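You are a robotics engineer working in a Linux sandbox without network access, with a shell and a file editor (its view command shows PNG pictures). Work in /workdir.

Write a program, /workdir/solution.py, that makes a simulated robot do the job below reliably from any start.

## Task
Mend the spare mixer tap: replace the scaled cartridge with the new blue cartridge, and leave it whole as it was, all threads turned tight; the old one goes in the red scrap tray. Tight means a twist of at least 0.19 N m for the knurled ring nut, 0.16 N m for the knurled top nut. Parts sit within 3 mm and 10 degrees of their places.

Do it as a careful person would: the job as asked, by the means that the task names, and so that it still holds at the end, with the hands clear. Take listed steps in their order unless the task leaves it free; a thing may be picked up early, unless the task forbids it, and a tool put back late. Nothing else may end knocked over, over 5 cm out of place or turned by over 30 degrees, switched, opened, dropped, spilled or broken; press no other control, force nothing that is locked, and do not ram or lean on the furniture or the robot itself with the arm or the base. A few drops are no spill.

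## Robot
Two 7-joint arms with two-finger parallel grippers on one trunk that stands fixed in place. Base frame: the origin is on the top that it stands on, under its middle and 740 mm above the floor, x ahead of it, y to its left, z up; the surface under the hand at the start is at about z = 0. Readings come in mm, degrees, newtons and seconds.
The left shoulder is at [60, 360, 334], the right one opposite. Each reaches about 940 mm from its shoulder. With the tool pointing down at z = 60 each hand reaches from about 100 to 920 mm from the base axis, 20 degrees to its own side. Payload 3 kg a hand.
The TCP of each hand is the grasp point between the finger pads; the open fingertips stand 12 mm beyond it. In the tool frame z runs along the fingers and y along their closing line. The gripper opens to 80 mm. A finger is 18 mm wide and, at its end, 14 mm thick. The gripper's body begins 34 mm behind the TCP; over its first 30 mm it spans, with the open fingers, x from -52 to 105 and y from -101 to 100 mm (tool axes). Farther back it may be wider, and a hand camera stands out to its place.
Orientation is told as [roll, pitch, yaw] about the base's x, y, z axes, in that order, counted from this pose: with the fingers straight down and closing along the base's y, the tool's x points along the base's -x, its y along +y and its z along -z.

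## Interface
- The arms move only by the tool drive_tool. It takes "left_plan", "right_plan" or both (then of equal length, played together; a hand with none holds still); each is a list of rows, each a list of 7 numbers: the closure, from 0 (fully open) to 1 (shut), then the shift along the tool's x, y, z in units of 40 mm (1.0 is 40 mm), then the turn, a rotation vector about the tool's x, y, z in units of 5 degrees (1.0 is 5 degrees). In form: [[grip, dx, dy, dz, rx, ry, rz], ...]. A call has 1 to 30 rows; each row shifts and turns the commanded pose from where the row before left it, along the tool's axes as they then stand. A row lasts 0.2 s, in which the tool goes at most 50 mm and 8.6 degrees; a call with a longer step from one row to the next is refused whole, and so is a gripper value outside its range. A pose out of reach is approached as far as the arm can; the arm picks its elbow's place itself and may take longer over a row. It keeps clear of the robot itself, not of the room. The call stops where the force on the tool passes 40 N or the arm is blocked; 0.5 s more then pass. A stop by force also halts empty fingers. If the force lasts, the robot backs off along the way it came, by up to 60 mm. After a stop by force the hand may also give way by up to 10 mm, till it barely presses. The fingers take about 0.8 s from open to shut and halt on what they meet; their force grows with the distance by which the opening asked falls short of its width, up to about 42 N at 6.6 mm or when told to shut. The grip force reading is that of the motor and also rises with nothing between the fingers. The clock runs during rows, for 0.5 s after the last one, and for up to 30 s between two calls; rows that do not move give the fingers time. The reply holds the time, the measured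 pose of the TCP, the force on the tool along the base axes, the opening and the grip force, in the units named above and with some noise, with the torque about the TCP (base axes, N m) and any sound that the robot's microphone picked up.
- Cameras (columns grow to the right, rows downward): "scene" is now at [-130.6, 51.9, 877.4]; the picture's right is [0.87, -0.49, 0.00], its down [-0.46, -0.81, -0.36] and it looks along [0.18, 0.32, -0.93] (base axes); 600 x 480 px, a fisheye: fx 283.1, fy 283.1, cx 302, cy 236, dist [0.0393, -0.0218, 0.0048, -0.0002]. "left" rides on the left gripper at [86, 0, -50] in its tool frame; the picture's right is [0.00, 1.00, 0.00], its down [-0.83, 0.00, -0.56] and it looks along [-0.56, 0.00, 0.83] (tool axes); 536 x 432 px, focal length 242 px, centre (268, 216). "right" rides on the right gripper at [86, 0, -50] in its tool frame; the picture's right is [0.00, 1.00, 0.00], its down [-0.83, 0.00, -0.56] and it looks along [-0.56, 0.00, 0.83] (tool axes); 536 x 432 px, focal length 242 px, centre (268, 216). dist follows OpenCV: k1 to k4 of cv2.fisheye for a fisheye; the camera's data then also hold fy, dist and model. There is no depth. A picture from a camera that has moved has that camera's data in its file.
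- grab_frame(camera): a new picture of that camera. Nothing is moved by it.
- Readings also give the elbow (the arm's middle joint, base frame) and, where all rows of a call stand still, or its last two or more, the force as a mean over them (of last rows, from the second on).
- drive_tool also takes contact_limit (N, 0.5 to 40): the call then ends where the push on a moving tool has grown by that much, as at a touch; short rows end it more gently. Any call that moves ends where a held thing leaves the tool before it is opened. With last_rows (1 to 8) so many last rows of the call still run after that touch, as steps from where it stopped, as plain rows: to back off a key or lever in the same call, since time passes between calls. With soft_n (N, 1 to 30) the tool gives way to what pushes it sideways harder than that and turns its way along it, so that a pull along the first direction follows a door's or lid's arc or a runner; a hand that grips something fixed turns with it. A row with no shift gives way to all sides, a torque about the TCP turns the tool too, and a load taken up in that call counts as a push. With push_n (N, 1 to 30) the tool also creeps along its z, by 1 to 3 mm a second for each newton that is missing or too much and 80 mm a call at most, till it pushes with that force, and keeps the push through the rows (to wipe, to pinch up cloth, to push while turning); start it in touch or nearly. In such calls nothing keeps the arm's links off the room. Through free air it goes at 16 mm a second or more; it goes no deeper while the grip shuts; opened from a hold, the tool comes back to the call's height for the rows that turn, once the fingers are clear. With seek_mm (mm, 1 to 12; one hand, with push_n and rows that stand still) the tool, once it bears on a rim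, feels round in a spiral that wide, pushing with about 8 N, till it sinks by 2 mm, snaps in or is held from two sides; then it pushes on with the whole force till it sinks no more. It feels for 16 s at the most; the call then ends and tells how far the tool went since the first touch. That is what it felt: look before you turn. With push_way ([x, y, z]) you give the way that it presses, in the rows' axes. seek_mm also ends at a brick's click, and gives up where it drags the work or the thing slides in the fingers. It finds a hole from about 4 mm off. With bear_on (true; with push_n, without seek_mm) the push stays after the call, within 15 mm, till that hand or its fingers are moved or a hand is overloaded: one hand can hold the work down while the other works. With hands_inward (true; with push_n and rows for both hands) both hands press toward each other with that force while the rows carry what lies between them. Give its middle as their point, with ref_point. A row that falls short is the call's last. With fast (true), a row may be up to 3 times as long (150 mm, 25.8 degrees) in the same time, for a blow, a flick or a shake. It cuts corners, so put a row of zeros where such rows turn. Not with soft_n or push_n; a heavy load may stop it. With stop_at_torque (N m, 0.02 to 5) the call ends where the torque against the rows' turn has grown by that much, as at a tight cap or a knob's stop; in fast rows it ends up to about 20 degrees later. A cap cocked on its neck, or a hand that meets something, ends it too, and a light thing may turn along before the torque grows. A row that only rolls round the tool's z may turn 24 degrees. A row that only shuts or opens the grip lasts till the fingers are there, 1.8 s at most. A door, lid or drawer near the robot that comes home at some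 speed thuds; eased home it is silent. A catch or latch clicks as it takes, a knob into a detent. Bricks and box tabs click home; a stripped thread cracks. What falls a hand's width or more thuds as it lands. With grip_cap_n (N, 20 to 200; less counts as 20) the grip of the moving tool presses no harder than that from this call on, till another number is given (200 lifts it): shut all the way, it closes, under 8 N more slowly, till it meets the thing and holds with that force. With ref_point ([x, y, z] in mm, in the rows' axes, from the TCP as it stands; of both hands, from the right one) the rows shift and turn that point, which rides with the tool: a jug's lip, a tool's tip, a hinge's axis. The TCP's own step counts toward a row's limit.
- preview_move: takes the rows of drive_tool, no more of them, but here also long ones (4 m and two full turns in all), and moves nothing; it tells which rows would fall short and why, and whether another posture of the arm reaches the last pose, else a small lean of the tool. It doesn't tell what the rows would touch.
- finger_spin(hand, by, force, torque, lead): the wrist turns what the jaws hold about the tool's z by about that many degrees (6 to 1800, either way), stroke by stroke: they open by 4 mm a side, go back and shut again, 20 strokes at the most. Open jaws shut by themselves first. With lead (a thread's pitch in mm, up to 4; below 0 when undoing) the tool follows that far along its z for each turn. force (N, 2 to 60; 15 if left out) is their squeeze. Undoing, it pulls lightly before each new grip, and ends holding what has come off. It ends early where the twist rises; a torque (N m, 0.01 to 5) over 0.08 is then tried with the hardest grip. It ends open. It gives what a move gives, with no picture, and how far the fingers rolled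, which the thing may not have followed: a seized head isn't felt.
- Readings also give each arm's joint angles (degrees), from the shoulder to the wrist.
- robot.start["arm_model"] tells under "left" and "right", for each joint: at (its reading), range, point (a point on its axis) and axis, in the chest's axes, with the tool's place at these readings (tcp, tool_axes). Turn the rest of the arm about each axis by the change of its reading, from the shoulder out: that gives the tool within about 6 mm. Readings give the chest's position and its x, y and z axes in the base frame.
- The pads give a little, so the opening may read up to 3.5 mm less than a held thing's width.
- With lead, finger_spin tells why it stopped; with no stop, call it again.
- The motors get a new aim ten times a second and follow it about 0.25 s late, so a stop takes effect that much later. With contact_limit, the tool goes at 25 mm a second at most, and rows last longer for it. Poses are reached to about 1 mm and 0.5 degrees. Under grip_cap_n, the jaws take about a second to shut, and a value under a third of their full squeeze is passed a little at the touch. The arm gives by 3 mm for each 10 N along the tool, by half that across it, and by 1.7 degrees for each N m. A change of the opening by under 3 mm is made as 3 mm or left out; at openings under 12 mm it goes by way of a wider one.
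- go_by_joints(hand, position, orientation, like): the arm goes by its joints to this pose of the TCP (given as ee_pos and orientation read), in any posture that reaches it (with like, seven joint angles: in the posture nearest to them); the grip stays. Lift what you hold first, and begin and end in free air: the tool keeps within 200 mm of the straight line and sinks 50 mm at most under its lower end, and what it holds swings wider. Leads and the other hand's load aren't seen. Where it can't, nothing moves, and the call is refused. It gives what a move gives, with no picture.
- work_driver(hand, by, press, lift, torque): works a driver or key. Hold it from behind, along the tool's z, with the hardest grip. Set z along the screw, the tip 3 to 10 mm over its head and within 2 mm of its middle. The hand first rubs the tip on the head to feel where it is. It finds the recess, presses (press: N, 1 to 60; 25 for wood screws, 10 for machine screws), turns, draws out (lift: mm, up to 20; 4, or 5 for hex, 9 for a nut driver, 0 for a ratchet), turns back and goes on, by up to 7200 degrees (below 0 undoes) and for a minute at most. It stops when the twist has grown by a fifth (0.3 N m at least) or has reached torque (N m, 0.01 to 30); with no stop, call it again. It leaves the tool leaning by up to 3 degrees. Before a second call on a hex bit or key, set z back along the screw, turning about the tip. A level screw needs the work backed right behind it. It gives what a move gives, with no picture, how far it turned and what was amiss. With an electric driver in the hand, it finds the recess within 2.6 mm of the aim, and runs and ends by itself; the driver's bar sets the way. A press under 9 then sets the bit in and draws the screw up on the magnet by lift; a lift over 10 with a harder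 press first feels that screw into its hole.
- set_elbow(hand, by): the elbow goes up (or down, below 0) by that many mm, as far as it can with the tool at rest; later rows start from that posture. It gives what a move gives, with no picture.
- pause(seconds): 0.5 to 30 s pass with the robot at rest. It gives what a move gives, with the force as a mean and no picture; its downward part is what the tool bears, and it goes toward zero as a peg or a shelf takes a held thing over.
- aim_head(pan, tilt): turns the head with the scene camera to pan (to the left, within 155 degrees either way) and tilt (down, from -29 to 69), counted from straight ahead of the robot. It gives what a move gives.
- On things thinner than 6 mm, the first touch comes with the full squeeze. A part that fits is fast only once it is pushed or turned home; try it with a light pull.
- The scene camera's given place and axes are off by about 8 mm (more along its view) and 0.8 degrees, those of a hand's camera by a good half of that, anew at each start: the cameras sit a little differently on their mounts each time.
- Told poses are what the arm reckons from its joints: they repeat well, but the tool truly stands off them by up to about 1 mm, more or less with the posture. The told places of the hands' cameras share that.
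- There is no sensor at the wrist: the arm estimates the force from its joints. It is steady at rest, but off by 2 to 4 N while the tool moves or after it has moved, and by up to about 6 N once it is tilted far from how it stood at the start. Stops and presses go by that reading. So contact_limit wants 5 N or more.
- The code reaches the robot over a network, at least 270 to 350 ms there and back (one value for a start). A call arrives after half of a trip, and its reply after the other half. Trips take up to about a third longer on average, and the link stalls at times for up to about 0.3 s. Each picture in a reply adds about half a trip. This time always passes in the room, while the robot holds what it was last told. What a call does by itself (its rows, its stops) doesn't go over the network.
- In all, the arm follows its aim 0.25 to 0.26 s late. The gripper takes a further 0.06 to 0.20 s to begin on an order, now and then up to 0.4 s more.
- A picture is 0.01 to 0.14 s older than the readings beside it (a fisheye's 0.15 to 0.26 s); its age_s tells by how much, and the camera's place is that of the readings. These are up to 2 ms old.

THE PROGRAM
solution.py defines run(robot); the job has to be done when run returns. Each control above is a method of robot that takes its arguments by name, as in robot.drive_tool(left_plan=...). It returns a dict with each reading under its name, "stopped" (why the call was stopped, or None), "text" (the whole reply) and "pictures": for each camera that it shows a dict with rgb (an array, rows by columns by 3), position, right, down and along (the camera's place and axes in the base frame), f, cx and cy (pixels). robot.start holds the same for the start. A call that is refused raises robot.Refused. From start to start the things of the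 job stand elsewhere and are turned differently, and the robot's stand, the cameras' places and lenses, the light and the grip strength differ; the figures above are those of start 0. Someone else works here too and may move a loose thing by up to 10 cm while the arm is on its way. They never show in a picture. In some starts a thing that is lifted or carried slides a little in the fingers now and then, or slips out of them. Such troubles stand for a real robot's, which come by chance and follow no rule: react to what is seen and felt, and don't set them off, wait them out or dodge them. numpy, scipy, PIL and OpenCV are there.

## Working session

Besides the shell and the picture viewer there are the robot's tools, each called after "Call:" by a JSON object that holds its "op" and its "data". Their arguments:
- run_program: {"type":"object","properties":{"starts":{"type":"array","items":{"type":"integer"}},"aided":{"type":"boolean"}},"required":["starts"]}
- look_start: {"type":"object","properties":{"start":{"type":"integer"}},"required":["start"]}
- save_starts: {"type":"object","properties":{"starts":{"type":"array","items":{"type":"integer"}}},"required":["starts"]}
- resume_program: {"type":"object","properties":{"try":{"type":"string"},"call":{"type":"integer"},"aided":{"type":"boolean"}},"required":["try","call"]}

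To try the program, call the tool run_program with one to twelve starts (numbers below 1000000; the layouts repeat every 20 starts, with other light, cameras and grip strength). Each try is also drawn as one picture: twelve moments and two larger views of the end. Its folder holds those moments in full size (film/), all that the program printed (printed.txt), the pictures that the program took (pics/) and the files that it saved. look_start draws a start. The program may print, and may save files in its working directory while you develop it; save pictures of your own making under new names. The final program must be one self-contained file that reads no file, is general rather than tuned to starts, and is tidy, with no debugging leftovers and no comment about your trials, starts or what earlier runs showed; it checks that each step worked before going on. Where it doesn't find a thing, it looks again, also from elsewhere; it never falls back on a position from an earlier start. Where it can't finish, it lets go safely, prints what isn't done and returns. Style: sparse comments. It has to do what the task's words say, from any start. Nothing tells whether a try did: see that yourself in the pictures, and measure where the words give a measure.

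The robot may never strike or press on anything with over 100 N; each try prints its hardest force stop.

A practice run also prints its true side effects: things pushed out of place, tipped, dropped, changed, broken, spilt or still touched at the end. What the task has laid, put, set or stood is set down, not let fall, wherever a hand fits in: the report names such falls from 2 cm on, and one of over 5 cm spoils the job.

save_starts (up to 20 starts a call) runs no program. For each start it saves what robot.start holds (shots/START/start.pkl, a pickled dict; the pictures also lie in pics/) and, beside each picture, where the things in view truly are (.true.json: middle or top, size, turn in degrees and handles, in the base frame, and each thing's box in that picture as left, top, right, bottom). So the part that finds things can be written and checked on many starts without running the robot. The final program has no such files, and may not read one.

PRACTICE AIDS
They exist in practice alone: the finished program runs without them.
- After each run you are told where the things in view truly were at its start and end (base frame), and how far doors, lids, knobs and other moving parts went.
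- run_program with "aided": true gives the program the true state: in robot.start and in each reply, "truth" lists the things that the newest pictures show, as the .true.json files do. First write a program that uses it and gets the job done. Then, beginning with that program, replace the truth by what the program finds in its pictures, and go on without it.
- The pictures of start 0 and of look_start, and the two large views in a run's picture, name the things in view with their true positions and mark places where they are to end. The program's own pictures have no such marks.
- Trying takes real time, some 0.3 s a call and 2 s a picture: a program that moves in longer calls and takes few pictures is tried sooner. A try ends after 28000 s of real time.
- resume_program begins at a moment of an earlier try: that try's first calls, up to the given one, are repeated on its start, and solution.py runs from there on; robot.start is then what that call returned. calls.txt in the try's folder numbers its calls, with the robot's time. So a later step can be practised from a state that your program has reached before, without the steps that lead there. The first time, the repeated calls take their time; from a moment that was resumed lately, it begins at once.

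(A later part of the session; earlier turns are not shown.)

```bash
cd /workdir && cat src/p1_arm.py src/p2_view.py
```

```text
"""Mend the mixer tap: take it apart, swap the cartridge, and screw it together again."""
import cv2
import numpy as np
from scipy import ndimage
from scipy.optimize import least_squares
from scipy.spatial.transform import Rotation

X, Y, Z = np.eye(3)
FLIP = np.diag([-1.0, 1.0, -1.0])


class Failed(Exception):
    """A step that could not be done."""


def rot(vector):
    """Rotation matrix of a rotation vector in degrees."""
    return cv2.Rodrigues(np.radians(np.asarray(vector, float)))[0]


def rotvec(matrix):
    return Rotation.from_matrix(matrix).as_rotvec(degrees=True)


def tool(yaw, lean=0.0):
    """Tool axes: fingers down, leant about the closing line (camera up), then turned."""
    return rot(Z * yaw) @ rot(Y * lean) @ FLIP


def wrap(angle, period=360.0):
    return (angle + period / 2) % period - period / 2


def bearing(vector):
    return float(np.degrees(np.arctan2(vector[1], vector[0])))


def heading(angle):
    return np.array([np.cos(np.radians(angle)), np.sin(np.radians(angle)), 0.0])


def at(point, z):
    return np.array([point[0], point[1], z], float)


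def gap(a, b):
    return float(np.hypot(a[0] - b[0], a[1] - b[1]))


class Arm:
    """One arm: its readings, its commanded pose, its kinematics and its plain moves."""

    def __init__(self, robot, side):
        self.robot, self.side = robot, side
        model = robot.start["arm_model"][side]
        self.chest = np.array(robot.start["chest position"], float)
        self.model = {key: np.array(model[key], float) for key in ("at", "range", "point", "axis", "tcp", "tool_axes")}
        self.shoulder = self.chest + self.model["point"][0]
        self.sense = np.sign(self.model["axis"][0][2])
        self.read(robot.start)
        self.sync()
        self.closure = 0.0
        self.mount = np.zeros(6)
        self.pair = [self]
        self.load = None

    def read(self, reply):
        def get(name):
            return np.array(reply[f"{self.side}_{name}"], float)
        self.reply = reply
        self.p = get("ee_pos")
        self.R = Rotation.from_euler("xyz", get("orientation"), degrees=True).as_matrix() @ FLIP
        self.force, self.torque, self.q = get("wrist_force"), get("torque"), get("joint angles")
        self.opening = float(get("opening"))
        return reply

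    def sync(self):
        self.aim_p, self.aim_R = self.p.copy(), self.R.copy()

    @property
    def yaw(self):
        return bearing(self.aim_R[:, 1]) - 90

    @property
    def lean(self):
        return float(np.degrees(np.arcsin(np.clip(self.aim_R[2, 0], -1, 1))))

    def chain(self, q):
        R, t, axes, points = np.eye(3), self.chest, [], []
        for axis, point, angle in zip(self.model["axis"], self.model["point"], q - self.model["at"]):
            axes.append(R @ axis)
            points.append(R @ point + t)
            step = rot(axis * angle)
            R, t = R @ step, t + R @ (point - step @ point)
        return R @ self.model["tcp"] + t, R @ self.model["tool_axes"].T, np.array(axes), np.array(points)

    def outline(self):
        """Points along the arm from its foot to its forearm."""
        joints = self.chain(self.q)[3]
        ends = [at(self.shoulder, 40), joints[1], joints[2], joints[3], joints[4]]
        return np.concatenate([np.linspace(a, b, 8) for a, b in zip(ends, ends[1:])])

    def posture(self, p, yaw, lean=0.0, spare=20.0):
        """Joint angles with the elbow up for a pose, or None where it is out of reach."""
        azimuth, goal = bearing(p - self.shoulder), tool(yaw, lean)
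        q = np.array([azimuth * self.sense, 15, 0, 110, 0, 55, wrap(azimuth - yaw) * self.sense])
        free = [0, 1, 3, 4, 5, 6]
        for _ in range(30):
            tcp, R, axes, points = self.chain(q)
            error = np.r_[(p - tcp) / 300, cv2.Rodrigues(goal @ R.T)[0].ravel()]
            if np.abs(error).max() < 2e-3:
                low, high = self.model["range"].T
                q[6] = wrap(q[6] - (low[6] + high[6]) / 2) + (low[6] + high[6]) / 2
                room = np.minimum(q - low, high - q) - [6, 4, 0, 1.5, 6, 6, spare]
                return q if room.min() > 0 and q[3] > 35 else None
            J = np.c_[np.cross(axes, tcp - points) / 300, axes][free].T
            q[free] += np.clip(np.degrees(np.linalg.solve(J.T @ J + 1e-4 * np.eye(6), J.T @ error)), -25, 25)
        return None

    def drive(self, rows, **options):
        """Play rows; false where the robot stopped on the way."""
        for first in range(0, len(rows), 30):
            batch = [[float(v) for v in row] for row in rows[first:first + 30]]
            self.read(self.robot.drive_tool(**{f"{self.side}_plan": batch}, **options))
            for row in batch:
                self.aim_p = self.aim_p + self.aim_R @ row[1:4] * 40
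                self.aim_R = self.aim_R @ rot(np.array(row[4:]) * 5)
            if self.reply["stopped"] or "push_n" in options or np.linalg.norm(self.aim_p - self.p) > 8:
                self.sync()
            if self.reply["stopped"]:
                return False
        return True

    def rows(self, poses, step=45.0):
        """Rows that lead from the commanded pose through the given ones."""
        p, R, rows = self.aim_p, self.aim_R, []
        for goal_p, goal_R in poses:
            turn, shift = rotvec(R.T @ goal_R), goal_p - p
            only_roll = np.linalg.norm(shift) < 1e-6 and np.abs(turn[:2]).max() < 1e-4
            if only_roll:
                turn[:2] = shift[:] = 0
            count = int(np.ceil(max(np.linalg.norm(shift) / step, np.linalg.norm(turn) / (23 if only_roll else 8.2)) - 1e-4))
            for i in range(count):
                rows.append([self.closure, *((R @ rot(turn * i / count)).T @ shift / count / 40), *(turn / count / 5)])
            p, R = goal_p, goal_R
        return rows

    def move(self, p, yaw=None, lean=None, step=45.0, **options):
        R = tool(self.yaw if yaw is None else yaw, self.lean if lean is None else lean)
        return self.drive(self.rows([(np.array(p, float), R)], step), **options)

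    def settle(self, p, yaw=None, lean=None, first=()):
        """Go to a pose in free air, by the rows first where given, and work off what the arm lacks of it."""
        R = tool(self.yaw if yaw is None else yaw, self.lean if lean is None else lean)
        for _ in range(3):
            self.drive((first or self.rows([(p, R)])) + self.still(3))
            if np.linalg.norm(self.p - p) < 0.6 and np.linalg.norm(rotvec(self.R.T @ R)) < 0.6:
                break
            self.sync()
            first = ()

    def roll(self, angle, advance=0.0, step=23.0):
        """Rows that turn the tool about its own axis and follow a thread."""
        count = int(np.ceil(abs(angle) / step))
        return [[self.closure, 0, 0, advance / count / 40, 0, 0, angle / count / 5]] * count

    def feel(self, p, step=1.5, limit=6.0):
        """Go gently toward p; true where something was touched on the way."""
        return not self.move(p, step=step, contact_limit=limit)

    def still(self, count=1):
        return [[self.closure, 0, 0, 0, 0, 0, 0]] * count

    def jaws(self, opening):
        """The row that opens or shuts the fingers."""
        self.closure = float(np.clip(1 - opening / 80, 0, 1))
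        return self.still()

    def open(self, opening):
        self.drive(self.jaws(opening))

    def can(self, poses):
        """Whether the robot expects to get through these poses, clear of itself."""
        p, R, rows = self.aim_p, self.aim_R, []
        for goal_p, goal_R in poses:
            rows.append([self.closure, *map(float, R.T @ (goal_p - p) / 40), *map(float, rotvec(R.T @ goal_R) / 5)])
            p, R = goal_p, goal_R
        return "fall short" not in self.robot.preview_move(**{f"{self.side}_plan": rows})["text"]

    def take_posture(self, q):
        p, R = self.chain(np.array(q, float))[:2]
        angles = Rotation.from_matrix(R @ FLIP).as_euler("xyz", degrees=True)
        self.read(self.robot.go_by_joints(hand=self.side, position=p.tolist(), orientation=angles.tolist(),
                                          like=[float(v) for v in q]))
        self.sync()

    def route(self, p, yaw, lean=0.0, height=0.0):
        """Poses that rise to height, go round the shoulder and come down on the goal."""
        q = self.posture(p, yaw, lean, spare=5)
        if q is None:
            raise Failed("a pose is out of reach")
        sweep = bearing(p - self.shoulder) - bearing(self.aim_p - self.shoulder)
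        turn = sweep - (q[6] - self.q[6]) * self.sense
        turn += wrap(yaw - self.yaw - turn)
        start, yaw0, lean0 = at(self.aim_p, max(self.aim_p[2], height)), self.yaw, self.lean
        poses = [(start, tool(yaw0, lean0))]
        count = int(max(gap(start, p), abs(np.radians(sweep)) * gap(p, self.shoulder)) / 40) + 1
        if max(abs(lean), abs(lean0)) < 1 and abs(turn) > 8 * count + 20:
            poses = [(start, tool(yaw0 + part)) for part in np.linspace(0, turn - sweep, 3)]
            yaw0, lean0, turn = yaw0 + turn - sweep, 0.0, sweep
        count = max(count, int(np.hypot(turn, lean - lean0) / 8) + 1)
        first = [bearing(start - self.shoulder), gap(start, self.shoulder), start[2], yaw0, lean0]
        last = [bearing(p - self.shoulder), gap(p, self.shoulder), max(p[2], height), yaw0 + turn, lean]
        for azimuth, radius, z, *angles in np.linspace(first, last, count + 1)[1:]:
            poses.append((at(self.shoulder + heading(azimuth) * radius, z), tool(*angles)))
        return poses + [(p, tool(yaw, lean))]

    def swing(self, p, yaw, lean=0.0, height=0.0):
        return self.drive(self.rows(self.route(p, yaw, lean, height), 49)) and np.linalg.norm(self.p - p) < 4

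    def look(self):
        return View(self.robot.grab_frame(camera=self.side)["pictures"][self.side], self)


class View:
    """A hand camera's picture, with the camera's place as told and the arm that holds its correction."""

    PLACE, AXES = np.array([86.2, 0.0, -50.9]), rot(Y * -34) @ rot(Z * 90)

    def __init__(self, picture, arm):
        self.arm, self.opening = arm, arm.opening
        self.rgb = np.asarray(picture["rgb"])
        axes = np.array([picture["right"], picture["down"], picture["along"]], float).T
        self.told = np.array(picture["position"], float), Rotation.from_matrix(axes).as_matrix()
        self.f, self.centre = picture["f"], np.array([picture["cx"], picture["cy"]]) - 0.5
        self.tool = self.told[1] @ self.AXES.T
        self.tcp = self.told[0] - self.tool @ self.PLACE
        self.log = np.log(cv2.GaussianBlur(self.rgb.astype(np.float32), (0, 0), 0.7) + 10)
        self.size = np.array(self.rgb.shape[1::-1])
        self.cache = {}
        self.body = np.concatenate([a.outline() for a in arm.pair])

    @property
    def pose(self):
        place, axes = self.told
        return place + axes @ self.arm.mount[:3], axes @ rot(self.arm.mount[3:])

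    def project(self, points):
        place, axes = self.pose
        local = (np.asarray(points, float) - place) @ axes
        return self.centre + self.f * local[..., :2] / np.maximum(local[..., 2:], 1e-3)

    def rays(self, pixels):
        flat = (np.asarray(pixels, float) - self.centre) / self.f
        return np.concatenate([flat, np.ones_like(flat[..., :1])], -1) @ self.pose[1].T

    def on_level(self, pixels, z):
        place, rays = self.pose[0], self.rays(pixels)
        return place + rays * ((z - place[2]) / np.minimum(rays[..., 2:], -1e-3))

    def sample(self, image, pixels, outside=0.0):
        pixels = np.asarray(pixels, np.float32)
        flat = np.clip(pixels.reshape(-1, 2), -9, 9999)
        count = len(flat)
        grid = np.resize(flat, (count // 1000 + 1, 1000, 2))
        values = cv2.remap(image.astype(np.float32, copy=False), grid, None, cv2.INTER_LINEAR, borderValue=(outside,) * 3)
        return values.reshape(-1, *image.shape[2:])[:count].reshape(*pixels.shape[:-1], *image.shape[2:])

    @property
    def clear(self):
        """Pixels that the fingers do not hide."""
        if "clear" not in self.cache:
            mask = np.ones(self.rgb.shape[:2], np.uint8)
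            for side in (-1, 1):
                corners = [[x, side * (self.opening / 2 + y), z] for x in (-12, 12)
                           for y, z in ((-3, 15), (16, 15), (-3, -14), (30, -22), (2, -45), (44, -45))]
                outline = cv2.convexHull(self.project(self.tcp + corners @ self.tool.T).astype(np.int32))
                cv2.fillConvexPoly(mask, outline, 0)
            self.cache["clear"] = mask > 0
        return self.cache["clear"]

    @property
    def ground(self):
        """Where each pixel's ray meets the level of the bench."""
        return self.on_level(np.indices(self.size).T, 0.0)

    @property
    def smooth(self):
        if "smooth" not in self.cache:
            soft = cv2.GaussianBlur(self.log, (0, 0), 1.0)
            slope = np.hypot(cv2.Sobel(soft, cv2.CV_32F, 1, 0), cv2.Sobel(soft, cv2.CV_32F, 0, 1)).mean(2) / 8
            self.cache["smooth"] = slope < max(0.011, 3.2 * np.percentile(slope, 25))
        return self.cache["smooth"]

    @property
    def tint(self):
        """Log colours with the bench's grey taken as neutral."""
        if "tint" not in self.cache:
            plain = self.log[self.smooth & self.clear]
            plain = plain[np.ptp(plain, axis=1) < max(0.35, np.percentile(np.ptp(plain, axis=1), 20))]
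            self.cache["tint"] = self.log - np.median(plain, axis=0)
        return self.cache["tint"]

    @property
    def bare(self):
        """Pixels that show the bare bench: large, smooth and grey."""
        if "bare" not in self.cache:
            ground = self.ground
            mask = self.smooth & self.clear & (np.ptp(self.tint, axis=2) < 0.2) & (np.abs(self.tint.mean(2)) < 0.6)
            mask &= (ground[..., :2] > Bench.LOW - 50).all(2) & (ground[..., :2] < Bench.HIGH + 50).all(2)
            mask = mask.astype(np.uint8)
            depth = (self.body - self.pose[0]) @ self.pose[1][:, 2]
            for pixel, distance in zip(self.project(self.body), depth):
                if distance > 120 and np.abs(pixel).max() < 2000:
                    cv2.circle(mask, pixel.astype(int), int(75 * self.f / distance), 0, -1)
            mask = cv2.morphologyEx(mask, cv2.MORPH_OPEN, np.ones((3, 3), np.uint8))
            _, labels, stats, _ = cv2.connectedComponentsWithStats(mask, connectivity=4)
            self.cache["bare"] = (stats[:, 4] > 7000)[labels] & (mask > 0)
        return self.cache["bare"]
```

```bash
cd /workdir && cat src/p3_find.py
```

```text
def ramp(value, low, high):
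    return np.clip((value - low) / (high - low), 0, 1)


def colour(view, kind):
    """How much each pixel looks like the board's wood, the tray's red or the cartridge's blue."""
    red, green, blue = np.moveaxis(view.tint, 2, 0)
    if kind == "wood":
        return ramp(red - blue, 0.12, 0.28) * ramp(green, -0.12, -0.3) * ramp(red - green, 0.52, 0.4) * ramp(green - blue, 0.0, 0.08)
    if kind == "red":
        return ramp(red - green, 0.3, 0.55) * ramp(np.abs(blue - green), 0.3, 0.15) * ramp(green, -0.3, -0.6)
    return ramp(blue - red, 0.35, 0.8) * ramp(blue - green, 0.2, 0.42) * ramp(green, -0.15, -0.4)


def disc(radius):
    reach = int(np.ceil(radius))
    kernel = (np.hypot(*np.mgrid[-reach:reach + 1, -reach:reach + 1]) <= radius).astype(np.float32)
    return kernel / kernel.sum()


def spot(views, kind, z, radius, margin, near=None, within=1e9):
    """The place at height z where the views agree best on a patch of this colour and size, and its score."""
    cell = 4.0
    grid = np.moveaxis(np.mgrid[-90:620:cell, -480:760:cell], 0, -1)
    points = np.dstack([grid, np.full(grid.shape[:2], z)])
    total, seen = np.zeros((2, *grid.shape[:2]), np.float32)
    for view in views:
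        pixels = view.project(points)
        weight = view.sample(view.clear, pixels)
        total += weight * view.sample(colour(view, kind), pixels)
        seen += weight
    mean = total / (seen + 0.5)
    inner, outer = radius / cell, (radius + margin) / cell
    middle, both = (cv2.filter2D(mean, -1, disc(r)) for r in (inner, outer))
    score = middle - np.maximum(both * outer ** 2 - middle * inner ** 2, 0) / (outer ** 2 - inner ** 2)
    if near is not None:
        score[np.linalg.norm(grid - near[:2], axis=2) > within] = -1
    best = np.unravel_index(score.argmax(), score.shape)
    return at(grid[best], 0), float(score[best])


def box(x0, x1, y0, y1, z0, z1):
    return np.array([[x, y, z] for x in (x0, x1) for y in (y0, y1) for z in (z0, z1)], float)


def drum(radius, z0, z1, top=None, count=32):
    ring = np.array([heading(a) for a in np.arange(count) * 360 / count])
    return np.concatenate([ring * radius + Z * z0, ring * (top or radius) + Z * z1])


def placed(pieces, pose):
    """Pieces moved to a pose: x, y, z, yaw, and where given the tilts about x and y."""
    turn = rot(np.r_[pose[4:6], 0, 0, 0][:3] * [1, 1, 0]) @ rot(Z * pose[3])
    return [piece @ turn.T + pose[:3] for piece in pieces]


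def trace(view, pieces, spacing=2.5):
    """Samples on the outlines of convex pieces, of which the later ones hide the earlier."""
    pixels = view.project(np.concatenate(pieces))
    firsts = np.cumsum([0] + [len(piece) for piece in pieces])
    ends, shares, owners, hulls = [], [], [], []
    for index, (first, last) in enumerate(zip(firsts, firsts[1:])):
        hull = first + cv2.convexHull(pixels[first:last].astype(np.float32), returnPoints=False).ravel()
        hull = np.r_[hull, hull[0]]
        way = np.r_[0, np.cumsum(np.linalg.norm(np.diff(pixels[hull], axis=0), axis=1) + 1e-6)]
        along = np.interp(np.linspace(0, way[-1], int(min(way[-1] / spacing, 300)) + 4)[1:] - 1e-3, way, np.arange(len(way)))
        side = along.astype(int)
        ends.append(np.c_[hull[side], hull[side + 1]])
        shares.append(along - side)
        owners.append(np.full(len(side), index))
        hulls.append(pixels[hull[:-1]].astype(np.float32))
    ends, shares, owners = np.concatenate(ends), np.concatenate(shares)[:, None], np.concatenate(owners)
    step = pixels[ends[:, 1]] - pixels[ends[:, 0]]
    where = pixels[ends[:, 0]] + step * shares
    normals = step[:, ::-1] * [1, -1] / (np.linalg.norm(step, axis=1, keepdims=True) + 1e-9)
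    keep = (where > 4).all(1) & (where < view.size - 5).all(1)
    for index, hull in enumerate(hulls):
        for k in np.flatnonzero(keep & (owners < index)):
            keep[k] = cv2.pointPolygonTest(hull, where[k].tolist(), True) < -1.5
    return ends[keep], shares[keep], where[keep], normals[keep]


def edges(view, where, normals, reach, kind):
    """How far along each normal the nearest strong edge lies, and how well it is seen."""
    offsets = np.arange(-reach - 3, reach + 3.1, 0.5)
    lines = where[:, None] + normals[:, None] * offsets[:, None]
    across = normals[:, None, ::-1] * [1, -1]
    profile = sum(view.sample(view.rgb, lines + across * k) for k in (-1, 0, 1)) / 3
    slope = ndimage.gaussian_filter1d(profile, 1.5, axis=1, order=1) * 2
    strength = np.linalg.norm(slope, axis=2)
    trust = ramp(strength, 2, 14) * (0.7 + 0.3 * ramp(strength, 10, 60))
    if kind == "pad":
        trust = ramp(slope.mean(2), 2.5, 10) * ramp(np.roll(profile.mean(2), 5, 1), 140, 100)
        trust *= normals[:, :1] * np.sign(where[:, :1] - view.centre[0]) > -0.3
    else:
        trust *= view.sample(view.clear, lines) > 0.99
    if kind in ("wood", "red", "blue"):
        like = view.sample(colour(view, kind), lines)
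        trust *= ramp(np.roll(like, 5, 1) - np.roll(like, -5, 1), 0.1, 0.6)
    peak = (strength >= np.roll(strength, 1, 1)) & (strength > np.roll(strength, -1, 1)) & (np.abs(offsets) <= reach)
    best = (trust * peak * np.exp(-0.6 * (offsets / reach) ** 2))[:, 1:-1].argmax(1) + 1
    row = np.arange(len(best))
    before, middle, after = (strength[row, best + k] for k in (-1, 0, 1))
    shift = 0.25 * (after - before) / np.maximum(2 * middle - before - after, 1e-6)
    return offsets[best] + np.clip(shift, -0.5, 0.5), (trust * peak)[row, best]


def fit(jobs, start, doubt, reaches=(8, 5, 3, 2)):
    """Adjust values, each within its doubt, till the jobs' shapes lie on edges; a job is (view, shape, kind).

    Gives the values and the share of the outlines that found an edge."""
    start, doubt = np.array(start, float), np.array(doubt, float)
    free, values, share = np.flatnonzero(doubt), start.copy(), 0.0
    for reach in reaches:
        marks = []
        for view, shape, kind in jobs:
            ends, shares, where, normals = trace(view, shape(values, view))
            if len(where):
                offsets, trust = edges(view, where, normals, reach, kind)
                marks.append((view, shape, ends, shares, where + normals * offsets[:, None], normals, trust))
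        if not marks:
            break
        trust = np.concatenate([mark[-1] for mark in marks])

        def misses(guess):
            parts = []
            for view, shape, ends, shares, targets, normals, _ in marks:
                corners = np.concatenate(shape(guess, view))
                points = corners[ends[:, 0]] * (1 - shares) + corners[ends[:, 1]] * shares
                parts.append(((view.project(points) - targets) * normals).sum(1))
            return np.concatenate(parts)

        miss = misses(values)
        J = np.array([misses(values + np.eye(len(values))[k] * doubt[k] * 0.01) - miss for k in free]).T / 0.01
        change, away = np.zeros(len(free)), ((values - start)[free] / doubt[free])
        for width in np.array([1.0, 0.6, 0.4, 0.3, 0.25, 0.25]) * reach:
            weight = 0.3 * trust / (1 + ((miss + J @ change) / width) ** 2) ** 2
            change = -np.linalg.solve(J.T @ (J * weight[:, None]) + np.eye(len(free)), J.T @ (weight * miss) + away)
        values[free] += change * doubt[free]
        share = float(np.mean(trust * (np.abs(misses(values)) < 1.2)))
    return values, share


BOARD = [box(-54.6, 73.6, -49.7, 49.7, 0, 16.9)]
BAR = np.array([[x, side * y, z] for x, y in ((20, 11), (93, 8.7), (97.3, 4.7)) for side in (-1, 1) for z in (10,)], float)
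TRAY = [np.concatenate([drum(9, 0, 25, count=12) + [x, y, 0] for x in (-48.5, 48.5) for y in (-38.5, 38.5)])]
MOUNT_DOUBT = [2.6, 2.6, 6.0, 0.35, 0.35, 0.35]


def pads(view):
    """The two faces of each finger pad that the camera sees."""
    faces = []
    for side in (-1, 1):
        inner = view.opening / 2 + 2
        faces += [box(-8.55, 8.55, side * inner, side * (inner + 6.15), -4.8, -4.8),
                  box(8.55, 8.55, side * inner, side * (inner + 7.35), -4.8, 10.5)]
    return [face @ view.tool.T + view.tcp for face in faces]


def locate(views, pieces, kind, starts, doubt, reaches=(8, 5, 3, 2)):
    """The best of the poses that the pieces settle in from these starts, and its share of edges."""
    jobs = [(view, lambda pose, _: placed(pieces, pose), kind) for view in views]
    return max((fit(jobs, start, doubt, reaches) for start in starts), key=lambda result: result[1])


def calibrate(arm, views):
    """Correct a camera's mount by the finger pads."""
    def shape(mount, view):
        arm.mount = mount
        return pads(view)

    jobs = [(view, shape, "pad") for view in views if view.arm is arm][-3:]
    starts = [[x, y, 0, 0, 0, 0] for x in (-9, -4.5, 0, 4.5, 9) for y in range(-12, 13, 4)]
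    best = max((fit(jobs[-2:], start, [3, 3, 6, 0, 0, 0], (8, 5, 3)) for start in starts), key=lambda result: result[1])[0]
    arm.mount = fit(jobs, best, MOUNT_DOUBT, (4, 2))[0]


def refine(arms, views, tap):
    """Fit the pose of the tap's board and the cameras' mounts together."""
    def mounted(shape):
        def inner(values, view):
            view.arm.mount = values[4:].reshape(-1, 6)[arms.index(view.arm)]
            return shape(values, view)
        return inner

    jobs = [(view, mounted(lambda pose, _: placed(BOARD, pose[:4])), "wood") for view in views]
    for arm in arms:
        jobs += [(view, mounted(lambda _, view: pads(view)), "pad") for view in views if view.arm is arm][-4:]
    start = np.concatenate([tap] + [arm.mount for arm in arms])
    values, _ = fit(jobs, start, [8, 8, 0.3, 5] + MOUNT_DOUBT * len(arms), (6, 4, 2.5, 2))
    for arm, mount in zip(arms, values[4:].reshape(-1, 6)):
        arm.mount = mount
    return values[:4]


def find_tap(views, rough):
    """The pose of the tap's board, its x along the spout, or None."""
    starts = [np.r_[(rough - heading(yaw) * 9.5)[:2], 0, yaw] for yaw in range(0, 180, 20)]
    pose, share = locate(views, BOARD, "wood", starts, [15, 15, 0, 20], (16, 10, 6, 3))
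    other = np.r_[pose[:3] + heading(pose[3]) * 19, pose[3] + 180]
    bars = [locate(views, [BAR + Z * 117], None, [start], [1.5, 1.5, 1.5, 5], (5, 3, 2))[1] for start in (pose, other)]
    if share < 0.2 or max(bars) < 0.35:
        return None
    return (pose, other)[int(np.argmax(bars))]


def lug_angle(views, pose):
    """The bearing of the lug that stands out from the top of a cartridge's body."""
    angles = np.arange(0, 360, 2)
    ring = np.array([heading(angle) for angle in angles])
    total, seen = np.zeros((2, len(angles)))
    for view in views:
        blue = view.tint[..., 2] - view.tint[..., 0] - 0.3 * view.tint[..., 1]
        hull = cv2.convexHull(view.project(placed(CARTRIDGE, pose)[0]).astype(np.float32))
        lug, beyond = (view.project(pose[:3] + ring * radius + Z * 31) for radius in (19.6, 25))
        body = np.median(view.sample(blue, view.project(pose[:3] + ring * 15 + Z * 33)))
        outside = np.array([-cv2.pointPolygonTest(hull, pixel.tolist(), True) for pixel in lug])
        weight = ramp(outside, 0.6, 1.8) * (view.sample(view.clear, beyond) > 0.99)
        ground = view.sample(blue, beyond)
        total += weight * np.clip((view.sample(blue, lug) - ground) / np.maximum(body - ground, 0.4), 0, 1)
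        seen += weight
    bump = ndimage.gaussian_filter1d((total + 0.05) / (seen + 0.25), 3, mode="wrap")
    return float(angles[bump.argmax()])
```

```bash
cd /workdir && cat src/p4_bench.py src/p5_parts.py; cat dev1.py; cat lg.py
```

```text
def hand_points(opening):
    """Points on the underside of the fingers, the palm, the camera and the wrist, in tool axes."""
    fingers = [[x, side * (opening / 2 + y), z] for x in (-10, 0, 10) for side in (-1, 1)
               for y, z in ((0, 12), (7, 12), (14, 12), (20, -8), (29, -20))]
    palm = [[x, y, z] for x, z in ((-32, -52), (-21, -34), (0, -34), (21, -34), (32, -52)) for y in np.linspace(-103, 103, 19)]
    cameras = [[x, y, z] for x, z in ((-53, -43), (-42, -43), (45, -70), (60, -65), (74, -56), (86, -48), (98, -50), (111, -66))
               for y in (-17, 0, 17)]
    wrist = [heading(a) * r - Z * z for a in range(0, 360, 20) for r, z in ((48, 100), (65, 170), (70, 250))]
    return np.array(fingers + palm + cameras + wrist, float)


class Bench:
    """Heights of what stands on the bench: known things, and all that no line of sight to the bare bench has passed."""

    LOW, HIGH, CELL, LAYER = np.array([-100.0, -560.0]), np.array([750.0, 860.0]), 5.0, 10.0

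    def __init__(self):
        self.shape = ((self.HIGH - self.LOW) / self.CELL).astype(int)
        self.xy = np.moveaxis(np.indices(self.shape), 0, -1) * self.CELL + self.LOW
        self.votes = np.zeros((30, *self.shape), np.float32)
        self.things, self.maps = {}, {}

    def carve(self, view):
        bare = view.bare.astype(np.float32)
        weight = 0.4 if np.mean(view.rgb[view.bare].max(1, initial=0) > 240) > 0.1 else 1.0
        place, axes = view.pose
        K = np.array([[view.f, 0, view.centre[0]], [0, view.f, view.centre[1]], [0, 0, 1]])
        for layer, votes in enumerate(self.votes):
            corner = at(self.LOW, layer * self.LAYER) - place
            if corner[2] < -60:
                warp = K @ axes.T @ np.array([Y * self.CELL, X * self.CELL, corner]).T
                ahead = (self.xy - place[:2]) @ axes[:2, 2] + corner[2] * axes[2, 2] > 0
                seen = cv2.warpPerspective(bare, warp, tuple(self.shape[::-1]), flags=cv2.INTER_LINEAR | cv2.WARP_INVERSE_MAP)
                votes += weight * ahead * (seen > 0.9)
        self.maps = {}

    def footprint(self, piece):
        cells = (piece[:, 1::-1] - self.LOW[::-1]) / self.CELL
        mask = np.zeros(self.shape, np.uint8)
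        return cv2.fillConvexPoly(mask, cv2.convexHull(np.round(cells * 16).astype(np.int32)), 1, shift=4)

    def explain(self, pieces, margin):
        """Drop from the carved heights what is only the blur round a known thing."""
        for piece in pieces:
            self.votes[:, cv2.dilate(self.footprint(piece), (disc(margin / self.CELL) > 0).astype(np.uint8)) > 0] = 9
        self.maps = {}

    def put(self, name, pieces):
        self.things[name] = pieces
        self.maps = {}

    def heights(self, margin, without=None):
        if (margin, without) not in self.maps:
            heights = (np.cumprod(self.votes < 1, axis=0).sum(0) * self.LAYER).astype(np.float32)
            for name, pieces in self.things.items():
                for piece in pieces if name != without else []:
                    heights = np.maximum(heights, self.footprint(piece) * np.float32(piece[:, 2].max()))
            self.maps[margin, without] = cv2.dilate(heights, (disc(margin / self.CELL) > 0).astype(np.uint8))
        return self.maps[margin, without]

    def under(self, points, margin, without=None):
        cells = np.clip(np.round((points[..., :2] - self.LOW) / self.CELL).astype(int), 0, self.shape - 1)
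        return self.heights(margin, without)[cells[..., 0], cells[..., 1]]

    def room(self, points, margin, without=None):
        """The least height of each set of points above what stands within margin of them."""
        under = self.under(points, margin, without)
        return np.min(points[..., 2] - np.where(under > 0, under, -12.0), axis=-1)


TAP = BOARD + [box(-12, 32, -70, 70, 0, 20), box(20, 137, -13, 13, 0, 82), drum(29, 0, 101)]


class Part:
    """A loose part: its height in the tap, where and how wide it is gripped, its shape, and where it stands."""

    def __init__(self, name, seat, grip, width, pieces, kind=None):
        self.name, self.seat, self.grip, self.width, self.pieces, self.kind = name, seat, grip, width, pieces, kind
        self.pose = self.taken = None
        self.offset, self.turn = Z * grip, FLIP

    def carried(self):
        """Its points in the axes of the tool that holds it."""
        points = np.concatenate([np.linspace(piece.mean(0), piece, 4).reshape(-1, 3) for piece in self.pieces])
        return points[::3] @ self.turn.T + self.offset


CARTRIDGE = [drum(17.3, 0, 33), drum(12.5, 33, 46)]
CARTRIDGE_TOP = [drum(17.3, 33, 33), drum(12.5, 33, 46)]
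LEVER = [np.r_[BAR, BAR - Z * 6], drum(19, 0, 15)]
"""lg.py RUNDIR [from to] [filter]: compact call log"""
import sys,pickle,glob,numpy as np,re
np.set_printoptions(suppress=True,precision=1,linewidth=200)
def load(n):
    d=sorted(glob.glob(f'/workdir/runs/*{n}*'))[-1] if not n.startswith('/') else n
    return d,pickle.load(open(d+'/log.pkl','rb'))
SH={'blue cartridge':'new','loose chrome lever':'lev','chrome dome':'dome','knurled top nut':'nut','red scrap tray':'tray','knurled ring nut':'ring'}
def short(n):
    return SH.get(n) or ('ring' if 'ring' in n and 'nut' in n else 'old' if 'cartridge' in n else None)
def extra(r): return ' | '.join(l for l in r['text'].split('\n') if l and not l.startswith(('left_','right_','chest','head','clock','left joints','right joints','stops so')))
def line(i,e,tr=True):
    r=e.get('reply',{}); st='/'.join(s for s in e['stack'] if s not in('mend','drive','<listcomp>','<genexpr>','call'))[-62:]
    if e['call']=='grab_frame':
        return f"{i} LOOK {st} "+(' '.join(f"{short(t['name'])}{np.array(t['centre']).astype(int)}y{t['yaw']:.0f}t{t['tilt']}" for t in r.get('truth',[]) if short(t['name']) and 'centre' in t) if tr else '')
    if e['call']=='preview_move': return f"{i} prev {st} {'NO' if 'fall short' in r['text'] else 'ok'}"
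    s='left' if 'left_plan' in e['kw'] or e['kw'].get('hand')=='left' else 'right'
    if 'clock' not in r: return f"{i} {e['call']} {st} refused"
    g=lambda k:np.array(r[f'{s}_{k}'])
    return f"{i} {r['clock']:.0f}s {s[0]} {st} {g('ee_pos')} y{g('orientation')[2]:.0f} w{g('opening'):.1f} F{np.round(g('wrist_force')).astype(int)} T{g('torque')[2]:.2f} {'STOP ' if r['stopped'] else ''}{extra(r)[:110]}"
if __name__=='__main__':
    d,D=load(sys.argv[1]); L=D['log']
    a,b=(int(sys.argv[2]),int(sys.argv[3])) if len(sys.argv)>3 else (-12,0)
    if a<0: a,b=len(L)+a,len(L)+b
    for i in range(max(a,0),min(b,len(L))):
        l=line(i,L[i])
        if len(sys.argv)<5 or re.search(sys.argv[4],l): print(l)cat: dev1.py: No such file or directory
```

```bash
cd /workdir && cat src/p6_job.py
```

```text
class Mender:
    STROKE, TIGHT_END, LOOSE_END = 264.0, 92.0, -172.0
    PARKED = [-140, 15, 0, 110, 0, 55, 0]

    def __init__(self, robot):
        self.robot = robot
        self.left, self.right = self.arms = [Arm(robot, "left"), Arm(robot, "right")]
        self.left.pair = self.right.pair = self.arms
        self.bench = Bench()
        self.nut = Part("top nut", 133, 14, 23.3, [drum(12, 0, 15)])
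        self.lever = Part("lever", 117, 14.5, 37.4, LEVER)
        self.dome = Part("dome", 89, 22, 50.5, [drum(25.5, 0, 27)])
        self.ring = Part("ring nut", 92, 14.5, 45.7, [drum(23, 0, 15)])
        self.old = Part("old cartridge", 71, 49.5, 24.8, CARTRIDGE + [drum(7, 46, 72)])
        self.new = Part("new cartridge", 71, 49.5, 24.8, CARTRIDGE + [drum(7, 46, 72)], "blue")

    # Looking round

    def station(self, arm, azimuth, radius=430, z=400):
        arm.swing(at(arm.shoulder + heading(azimuth) * radius, z), azimuth, 25, 380)
        return arm.look()

    def park_left(self):
        self.left.swing(at(self.left.shoulder + heading(125) * 520, 380), 125, 0, 330)
        self.left.take_posture(self.PARKED)

    def survey(self):
        left, right = self.arms
        views = [self.station(right, 10)] + [self.station(left, azimuth) for azimuth in (-40, 0, 35, 70)]
        self.park_left()
        views += [self.station(right, azimuth) for azimuth in (38, 66)]
        for arm in self.arms:
            calibrate(arm, views)
        rough, score = spot(views, "wood", 15, 58, 35, at([330, 100], 0), 300)
        azimuth = bearing(rough - right.shoulder)
        right.swing(at(right.shoulder + heading(55) * 500, 300), azimuth - 85, 0, 300)
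        close = []
        for twist in (-175, -90, 0, 88):
            right.swing(at(rough, 230), azimuth - twist, 0, 230)
            close.append(right.look())
        tap = find_tap(close, rough)
        if tap is None:
            raise Failed("the tap was not found")
        self.tap = refine(self.arms, views + close, tap)
        self.axis, self.spout = at(self.tap, 0), self.tap[3]
        self.azimuth = bearing(self.axis - right.shoulder)
        self.views = views + close
        for view in self.views:
            self.bench.carve(view)
        rough, score = spot(self.views, "red", 10, 55, 35)
        self.tray, _ = locate(self.views, TRAY, "red", [np.r_[rough, yaw] for yaw in (0, 45, 90, 135)], [10, 10, 0, 30], (10, 6, 3, 2))
        rough, score = spot(self.views, "blue", 25, 17, 22)
        self.new.pose, _ = locate(self.views, CARTRIDGE_TOP, "blue", [np.r_[rough, 0]], [8, 8, 0, 0], (6, 4, 2))
        for name, pieces in (("tap", placed(TAP, self.tap)), ("tray", placed(TRAY, self.tray)),
                             (self.new.name, placed(self.new.pieces, self.new.pose))):
            self.bench.put(name, pieces)
            self.bench.explain(pieces, 25)
        self.bench.put("spindle", placed([drum(26, 0, 148), box(0, 100, -14, 14, 0, 130)], self.tap))

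    # Planning and travelling

    def lack(self, arm, poses, margin):
        """How much higher the hand and its load must go to pass through these poses."""
        points = hand_points(arm.opening)
        if arm.load:
            points = np.r_[points, arm.load.carried()]
        return max(0.0, 15 - self.bench.room(np.concatenate([points @ R.T + p for p, R in poses]), margin))

    def straighten(self, arm):
        """Bring an elbow that has strayed sideways back over the arm's line."""
        elbow = arm.chain(arm.q)[3][3] - arm.shoulder
        if abs(np.cross(heading(bearing(arm.p - arm.shoulder)), elbow)[2]) < 50:
            return
        for _ in range(4):
            goal = arm.posture(arm.aim_p, arm.yaw, arm.lean, spare=2)
            if goal is None:
                return
            lack = self.lack(arm, [arm.chain(q)[:2] for q in np.linspace(arm.q, goal, 15)], 25)
            if not lack:
                try:
                    return arm.take_posture(goal)
                except self.robot.Refused:
                    lack = 40
            arm.move(arm.aim_p + Z * min(lack + 20, 120))

    def course(self, arm, p, yaw, lean):
        height = max(arm.aim_p[2], p[2])
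        return height + self.lack(arm, arm.route(p, yaw, lean, height)[:-1], 10)

    def reaches(self, arm, p, yaw, lean=0.0):
        if arm.posture(p, yaw, lean) is None:
            return False
        poses = arm.route(p, yaw, lean, self.course(arm, p, yaw, lean))
        return arm.can(poses[:-2][::len(poses) // 12 + 1] + poses[-2:])

    def go(self, arm, p, yaw, lean=0.0):
        """Travel to a pose over all that stands on the bench."""
        for _ in range(3):
            self.straighten(arm)
            height = self.course(arm, p, yaw, lean)
            if arm.swing(at(p, height), yaw, lean, height):
                self.straighten(arm)
                if arm.move(p, yaw, lean) and np.linalg.norm(arm.p - p) < 4:
                    return
            arm.move(arm.aim_p + Z * 40)
        raise Failed("the arm did not get where it was sent")

    def grasps(self, arm, p, part, yaws, leans=(0,), margins=(20, 15, 10, 5)):
        """The yaws and leans in which the open hand has room at p, the roomiest and most upright first."""
        points, options = hand_points(part.width + 16), []
        azimuth = bearing(p - arm.shoulder)
        for lean in leans:
            for yaw in yaws:
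                hand = points @ tool(yaw, lean).T + p
                margin = next((m for m in margins if self.bench.room(hand, m, part.name) > 5), 0)
                if margin and arm.posture(p, yaw, lean) is not None:
                    options.append((margin - 0.5 * abs(lean) - 0.02 * abs(wrap(yaw - azimuth)), yaw, lean))
        return [option[1:] for option in sorted(options, reverse=True)]

    def free_place(self, arm, part, other=None, lean=0.0):
        """The tool's pose that stands a part on a free place of the bench, as near the tap as can be."""
        bench = self.bench
        free = bench.heights(part.width / 2 + 5, part.name)[::2, ::2] == 0
        places = bench.xy[::2, ::2][free]
        cost = np.linalg.norm(places - self.axis[:2], axis=1)
        cost += 3 * np.maximum(215 - np.linalg.norm(places - self.left.shoulder[:2], axis=1), 0)
        for hand in (arm, other or arm):
            reach = np.linalg.norm(places - hand.shoulder[:2], axis=1)
            cost += 3 * np.maximum((390 if hand is self.right else 260) - reach, 0) + 9 * np.maximum(reach - 730, 0)
            toward = (places - hand.shoulder[:2]) / reach[:, None]
            cost += 3 * np.maximum(130 - np.abs(toward @ [-hand.shoulder[1], hand.shoulder[0]]), 0)
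        cost[places[:, 0] > 570] = np.inf
        order = np.argsort(cost)[:900]
        places, cost = np.c_[places[order], np.full(len(order), part.grip)], cost[order]
        yaws = np.arange(0, 360, 15)
        costs = np.full((len(yaws), len(places)), np.inf)
        for row, yaw in zip(costs, yaws):
            hand, foot = (places[:, None] + points @ tool(yaw, lean).T for points in (hand_points(part.width + 16), part.carried()))
            for margin in (8, 15, 25):
                fits = (bench.room(hand, margin, part.name) > 5) & (bench.under(foot, min(margin + 4, 18), part.name).max(1) == 0)
                row[fits] = cost[fits] - 3 * margin
        for _ in range(200):
            row, column = np.unravel_index(costs.argmin(), costs.shape)
            if not np.isfinite(costs[row, column]):
                break
            p, yaw = places[column], yaws[row]
            if self.reaches(arm, p, yaw, lean):
                return p, yaw, lean
            costs[np.ix_(np.abs(wrap(yaws - yaw)) < 20, np.linalg.norm(places - p, axis=1) < 22)] = np.inf
        raise Failed(f"there is no room for the {part.name}")

    def share_out(self):
        """Choose a place on the bench for each part that comes off, the largest first."""
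        self.bench.put("scrap", placed([box(-45, 45, -35, 35, 0, 78)], self.tray))
        for part in (self.lever, self.dome, self.ring, self.nut):
            p, yaw, _ = part.taken = self.free_place(self.right, part)
            fingers = box(-10, 10, -part.width / 2 - 22, part.width / 2 + 22, 0, 1)
            self.bench.put(part.name, placed(part.pieces + [fingers], np.r_[at(p, 0), yaw]))
        self.bench.put("scrap", [])

    # Gripping and letting go

    def shut(self, arm, part, force=200):
        arm.drive(arm.jaws(0), grip_cap_n=force)
        return abs(arm.opening - part.width) < 2.5

    def hold(self, arm, part, place, yaw):
        """Note that the arm holds the part that stood at this place and yaw."""
        part.offset, part.turn = arm.aim_R.T @ (place - arm.aim_p), arm.aim_R.T @ rot(Z * yaw)
        arm.load, part.pose = part, None
        self.bench.put(part.name, [])

    def set_down(self, arm, part, p, yaw, lean):
        self.go(arm, p + Z * 16, yaw, lean)
        arm.move(p + Z * 6, step=5)
        arm.look()
        if not arm.feel(p - Z * 5, 1.2) or abs(arm.p[2] - p[2]) > 4:
            raise Failed(f"the {part.name} did not come to rest")
        arm.open(part.width + 14)
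        turn = arm.R @ part.turn
        part.pose = np.r_[at(arm.p + arm.R @ part.offset, p[2] - part.grip), bearing(turn[:, 0])]
        part.taken = (at(arm.p, p[2]), yaw, lean)
        arm.load = None
        self.bench.put(part.name, placed(part.pieces, part.pose))
        arm.look()
        arm.move(p + Z * 60, yaw, lean)
        arm.look()

    def pick_up(self, arm, part):
        p, yaw, lean = part.taken
        arm.open(part.width + 16)
        self.go(arm, p + Z * 60, yaw, lean)
        arm.look()
        arm.move(p + Z * 12, step=15)
        arm.settle(p, yaw, lean)
        arm.look()
        if not self.shut(arm, part):
            raise Failed(f"the {part.name} was missed")
        self.hold(arm, part, part.pose[:3], part.pose[3])
        arm.move(p + Z * 20, step=10)
        arm.look()

    def fetch_cartridge(self, arm, part, fitting):
        """Find a standing cartridge from close by and take it; true where the grasp will do for putting it in."""
        place = part.pose[:3]
        views = self.views_of(arm, place)
        pose, share = locate(views, CARTRIDGE_TOP, part.kind, [part.pose], [5, 5, 0, 0], (8, 5, 3, 2))
        if part.kind:
            pose[3] = lug_angle(views, pose)
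        print(part.name, pose, share)
        p = pose[:3] + Z * part.grip
        yaws = np.arange(0, 360, 10)
        good = [yaw for yaw in yaws if fitting and -170 < wrap(self.azimuth - (yaw + self.spout + 90 - pose[3]) + 45) - 45 < 85]
        options = [(*option, True) for option in self.grasps(arm, p, part, good, margins=(20, 15, 10))[:8]]
        options += [(*option, False) for option in self.grasps(arm, p, part, yaws, (0, 15, -15, 30, -30, 40))[:40]]
        for yaw, lean, fits in options:
            if self.reaches(arm, p, yaw, lean):
                part.pose, part.taken = pose, (p, yaw, lean)
                self.pick_up(arm, part)
                return fits
        raise Failed(f"the {part.name} cannot be reached")

    def views_of(self, arm, place, count=2):
        """Pictures of a place with the camera as nearly straight above it as can be."""
        views, used = [], []
        azimuth = bearing(place - arm.shoulder)
        arm.open(80)
        for z, lean in ((150, 0), (200, 0), (170, 35), (240, 35), (300, 20)):
            for twist in (0, -90, 80, -45, 40, -170, -130):
                yaw = azimuth - twist
                p = at(place - tool(yaw, lean) @ View.PLACE, z)
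                if all(abs(wrap(yaw - other)) > 35 for other in used) and len(views) < count:
                    if self.bench.room(hand_points(80) @ tool(yaw, lean).T + p, 10) > 10 and self.reaches(arm, p, yaw, lean):
                        self.go(arm, p, yaw, lean)
                        arm.drive(arm.still(2))
                        views.append(arm.look())
                        used.append(yaw)
        return views

    # Work at the tap

    def over_tap(self, z, twist):
        self.go(self.right, at(self.axis, z), self.azimuth - twist)

    def feel_axis(self):
        """Find the tap's axis by gripping the top nut from two sides."""
        arm, nut = self.right, self.nut
        arm.open(nut.width + 14)
        self.over_tap(170, self.TIGHT_END - 90)
        for twist in (self.TIGHT_END - 90, self.TIGHT_END):
            arm.move(at(self.axis, 160))
            arm.move(arm.aim_p, self.azimuth - twist)
            arm.settle(at(self.axis, nut.seat + nut.grip + 0.5), self.azimuth - twist)
            if not self.shut(arm, nut):
                raise Failed("the top nut was missed")
            arm.drive(arm.still(4))
            across = arm.R[:, 1] * [1, 1, 0]
            self.axis = self.axis + across * (across @ (arm.p - self.axis))
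            arm.open(nut.width + 14)
        print("axis", self.axis, self.tap)

    def twist(self):
        return wrap(self.azimuth - self.right.yaw + 40) - 40

    def regrip(self, part, z, twist, force=200):
        """Let go of a nut, turn the hand back to the start of a stroke and take hold again."""
        arm = self.right
        rows = arm.jaws(part.width + 12) + arm.rows([(at(self.axis, z), tool(arm.yaw))]) + arm.roll(twist - self.twist())
        arm.settle(at(self.axis, z), self.azimuth - twist, 0, rows)
        if not self.shut(arm, part, force):
            raise Failed(f"the {part.name} was missed")

    def unscrew(self, part, pitch, least, z):
        arm = self.right
        advance = pitch * self.STROKE / 360
        arm.settle(at(self.axis, z), self.azimuth - self.TIGHT_END)
        if not self.shut(arm, part):
            raise Failed(f"the {part.name} was missed")
        for stroke in range(least + 5):
            arm.drive(arm.roll(-self.STROKE, -advance) + arm.still(2))
            if stroke + 1 >= least:
                before = arm.p[2]
                arm.drive(arm.rows([(arm.aim_p + Z * 3, arm.aim_R)]) + arm.still(3))
                if arm.p[2] - before > 2.0 and not arm.feel(arm.aim_p + Z * 14, 4, 10):
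                    self.hold(arm, part, arm.aim_p - Z * part.grip, 0)
                    return
            z += advance if part is self.nut else 0
            self.regrip(part, z, self.TIGHT_END)
        raise Failed(f"the {part.name} does not come off")

    def lift_off(self, part, yaw, facing):
        arm = self.right
        arm.open(part.width + 14)
        self.go(arm, at(self.axis, 168), yaw)
        arm.settle(at(self.axis, part.seat + part.grip), yaw)
        if not self.shut(arm, part):
            raise Failed(f"the {part.name} was missed")
        self.hold(arm, part, at(self.axis, part.seat), facing)
        arm.look()
        if arm.feel(arm.aim_p + Z * 30, 5, 20):
            raise Failed(f"the {part.name} is stuck")

    def clear_tap(self, part):
        arm = self.right
        arm.move(at(self.axis, part.grip + (118 if part is self.old else 152)))
        arm.drive(arm.still(2))
        arm.look()

    def lay_aside(self, part):
        self.clear_tap(part)
        self.set_down(self.right, part, *part.taken)

    def fit_on(self, part, yaw, entry, rest, press=0):
        """Lower the held part onto the tap: its foot meets the tap at entry and should sink to rest."""
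        arm = self.right
        self.go(arm, at(self.axis, part.grip + (118 if part is self.new else 152)), yaw)
        arm.drive(arm.still(2))
        arm.look()
        arm.settle(at(self.axis, part.grip + entry + 4), yaw)
        touched = arm.feel(at(self.axis, part.grip + rest - 2.5), 2, 7)
        print(part.name, "foot", arm.p[2] - part.grip, touched)
        if press:
            arm.feel(at(self.axis, part.grip + rest - 9), 1.5, press)
        arm.look()
        if arm.p[2] - part.grip > rest + 2:
            raise Failed(f"the {part.name} did not go on")

    def release(self, part):
        arm = self.right
        arm.open(part.width + 12)
        arm.load = None
        arm.move(at(self.axis, 172), lean=0)
        arm.look()

    def screw(self, part, pitch, free_run, lowest, force, torque):
        """Run a nut down briskly, then slowly till the wrist feels the torque."""
        arm, idle = self.right, []
        z = arm.p[2]
        strokes = int(np.ceil(free_run / self.STROKE))
        for _ in range(strokes):
            arm.drive(arm.roll(free_run / strokes, pitch * free_run / strokes / 360) + arm.still(4))
            idle.append(arm.torque[2])
            z = max(z - pitch * free_run / strokes / 360, lowest)
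            self.regrip(part, z, self.LOOSE_END, force)
        for _ in range(4):
            while self.twist() < self.TIGHT_END - 10:
                angle = min(self.TIGHT_END - self.twist(), 130)
                arm.drive(arm.roll(angle, pitch * angle / 360, 5), stop_at_torque=torque + 0.05)
                first = arm.torque[2]
                arm.drive(arm.roll(2) + arm.still(6))
                print(part.name, "torque", round(first, 2), arm.torque[2], np.round(idle, 2), round(self.twist()))
                if arm.torque[2] - np.median(idle) > torque:
                    return self.release(part)
            self.regrip(part, lowest, self.LOOSE_END, force)
        raise Failed(f"the {part.name} is not tight")

    def bin_old(self, arm):
        turn = rot(Z * self.tray[3])
        for margin in (20, 10, 5):
            for x, y in sorted(((x, y) for x in (-26, -13, 0, 13, 26) for y in (-16, 0, 16)), key=lambda xy: np.hypot(*xy)):
                p = at(self.tray[:3] + turn @ [x, y, 0], 4 + self.old.grip)
                for yaw, lean in self.grasps(arm, p, self.old, np.arange(0, 360, 15), [arm.lean], [margin])[:12:2]:
                    if self.bench.under(p, 25) <= 25 and self.reaches(arm, p, yaw, lean):
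                        return self.set_down(arm, self.old, p, yaw, lean)
        raise Failed("the tray cannot be reached")

    def swap(self):
        left, right = self.arms
        far_tray, far_new = (gap(pose, right.shoulder) > 780 for pose in (self.tray, self.new.pose))
        if far_tray:
            self.set_down(right, self.old, *self.free_place(right, self.old, left))
        else:
            self.bin_old(right)
        if far_tray or far_new:
            self.go(right, at(right.shoulder + heading(10) * 430, 400), 10, 0)
            left.take_posture(left.posture(at(left.shoulder + heading(125) * 520, 380), 125))
            if far_tray:
                self.fetch_cartridge(left, self.old, False)
                self.bin_old(left)
            if far_new:
                self.fetch_cartridge(left, self.new, False)
                self.set_down(left, self.new, *self.free_place(left, self.new, right, left.lean))
            self.park_left()
        for _ in range(3):
            if self.fetch_cartridge(right, self.new, True):
                break
            self.set_down(right, self.new, *self.free_place(right, self.new, None, right.lean))
        held = bearing((right.aim_R @ self.new.turn)[:, 0])
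        self.fit_on(self.new, right.yaw + self.spout + 90 - held, 101, 71)
        self.release(self.new)

    def mend(self):
        right = self.right
        self.survey()
        self.share_out()
        self.feel_axis()
        self.unscrew(self.nut, 1.0, 5, 147.3)
        self.lay_aside(self.nut)
        self.lift_off(self.lever, self.spout, self.spout)
        self.lay_aside(self.lever)
        self.bench.put("spindle", placed([drum(26, 0, 143)], self.tap))
        self.lift_off(self.dome, self.azimuth, 0)
        self.lay_aside(self.dome)
        right.open(self.ring.width + 12)
        self.over_tap(168, self.TIGHT_END)
        self.unscrew(self.ring, 1.5, 4, 110.8)
        self.lay_aside(self.ring)
        self.bench.put("spindle", [])
        self.lift_off(self.old, self.azimuth, self.spout + 90)
        self.clear_tap(self.old)
        self.swap()
        self.bench.put("spindle", placed([drum(26, 0, 143)], self.tap))
        self.pick_up(right, self.ring)
        self.fit_on(self.ring, self.azimuth - self.LOOSE_END, 106, 97)
        self.screw(self.ring, 1.5, 1020, 111.8, 28, 0.27)
        self.pick_up(right, self.dome)
        self.fit_on(self.dome, self.azimuth, 107, 89, 25)
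        self.release(self.dome)
        self.pick_up(right, self.lever)
        self.fit_on(self.lever, self.spout, 143, 117)
        self.release(self.lever)
        self.pick_up(right, self.nut)
        self.fit_on(self.nut, self.azimuth - self.LOOSE_END, 143, 137.5)
        self.screw(self.nut, 1.0, 1320, 147.3, 200, 0.21)
        right.open(80)
        self.over_tap(260, 0)
        right.look()


def run(robot):
    try:
        Mender(robot).mend()
    except Failed as trouble:
        print("Not done:", trouble)
```

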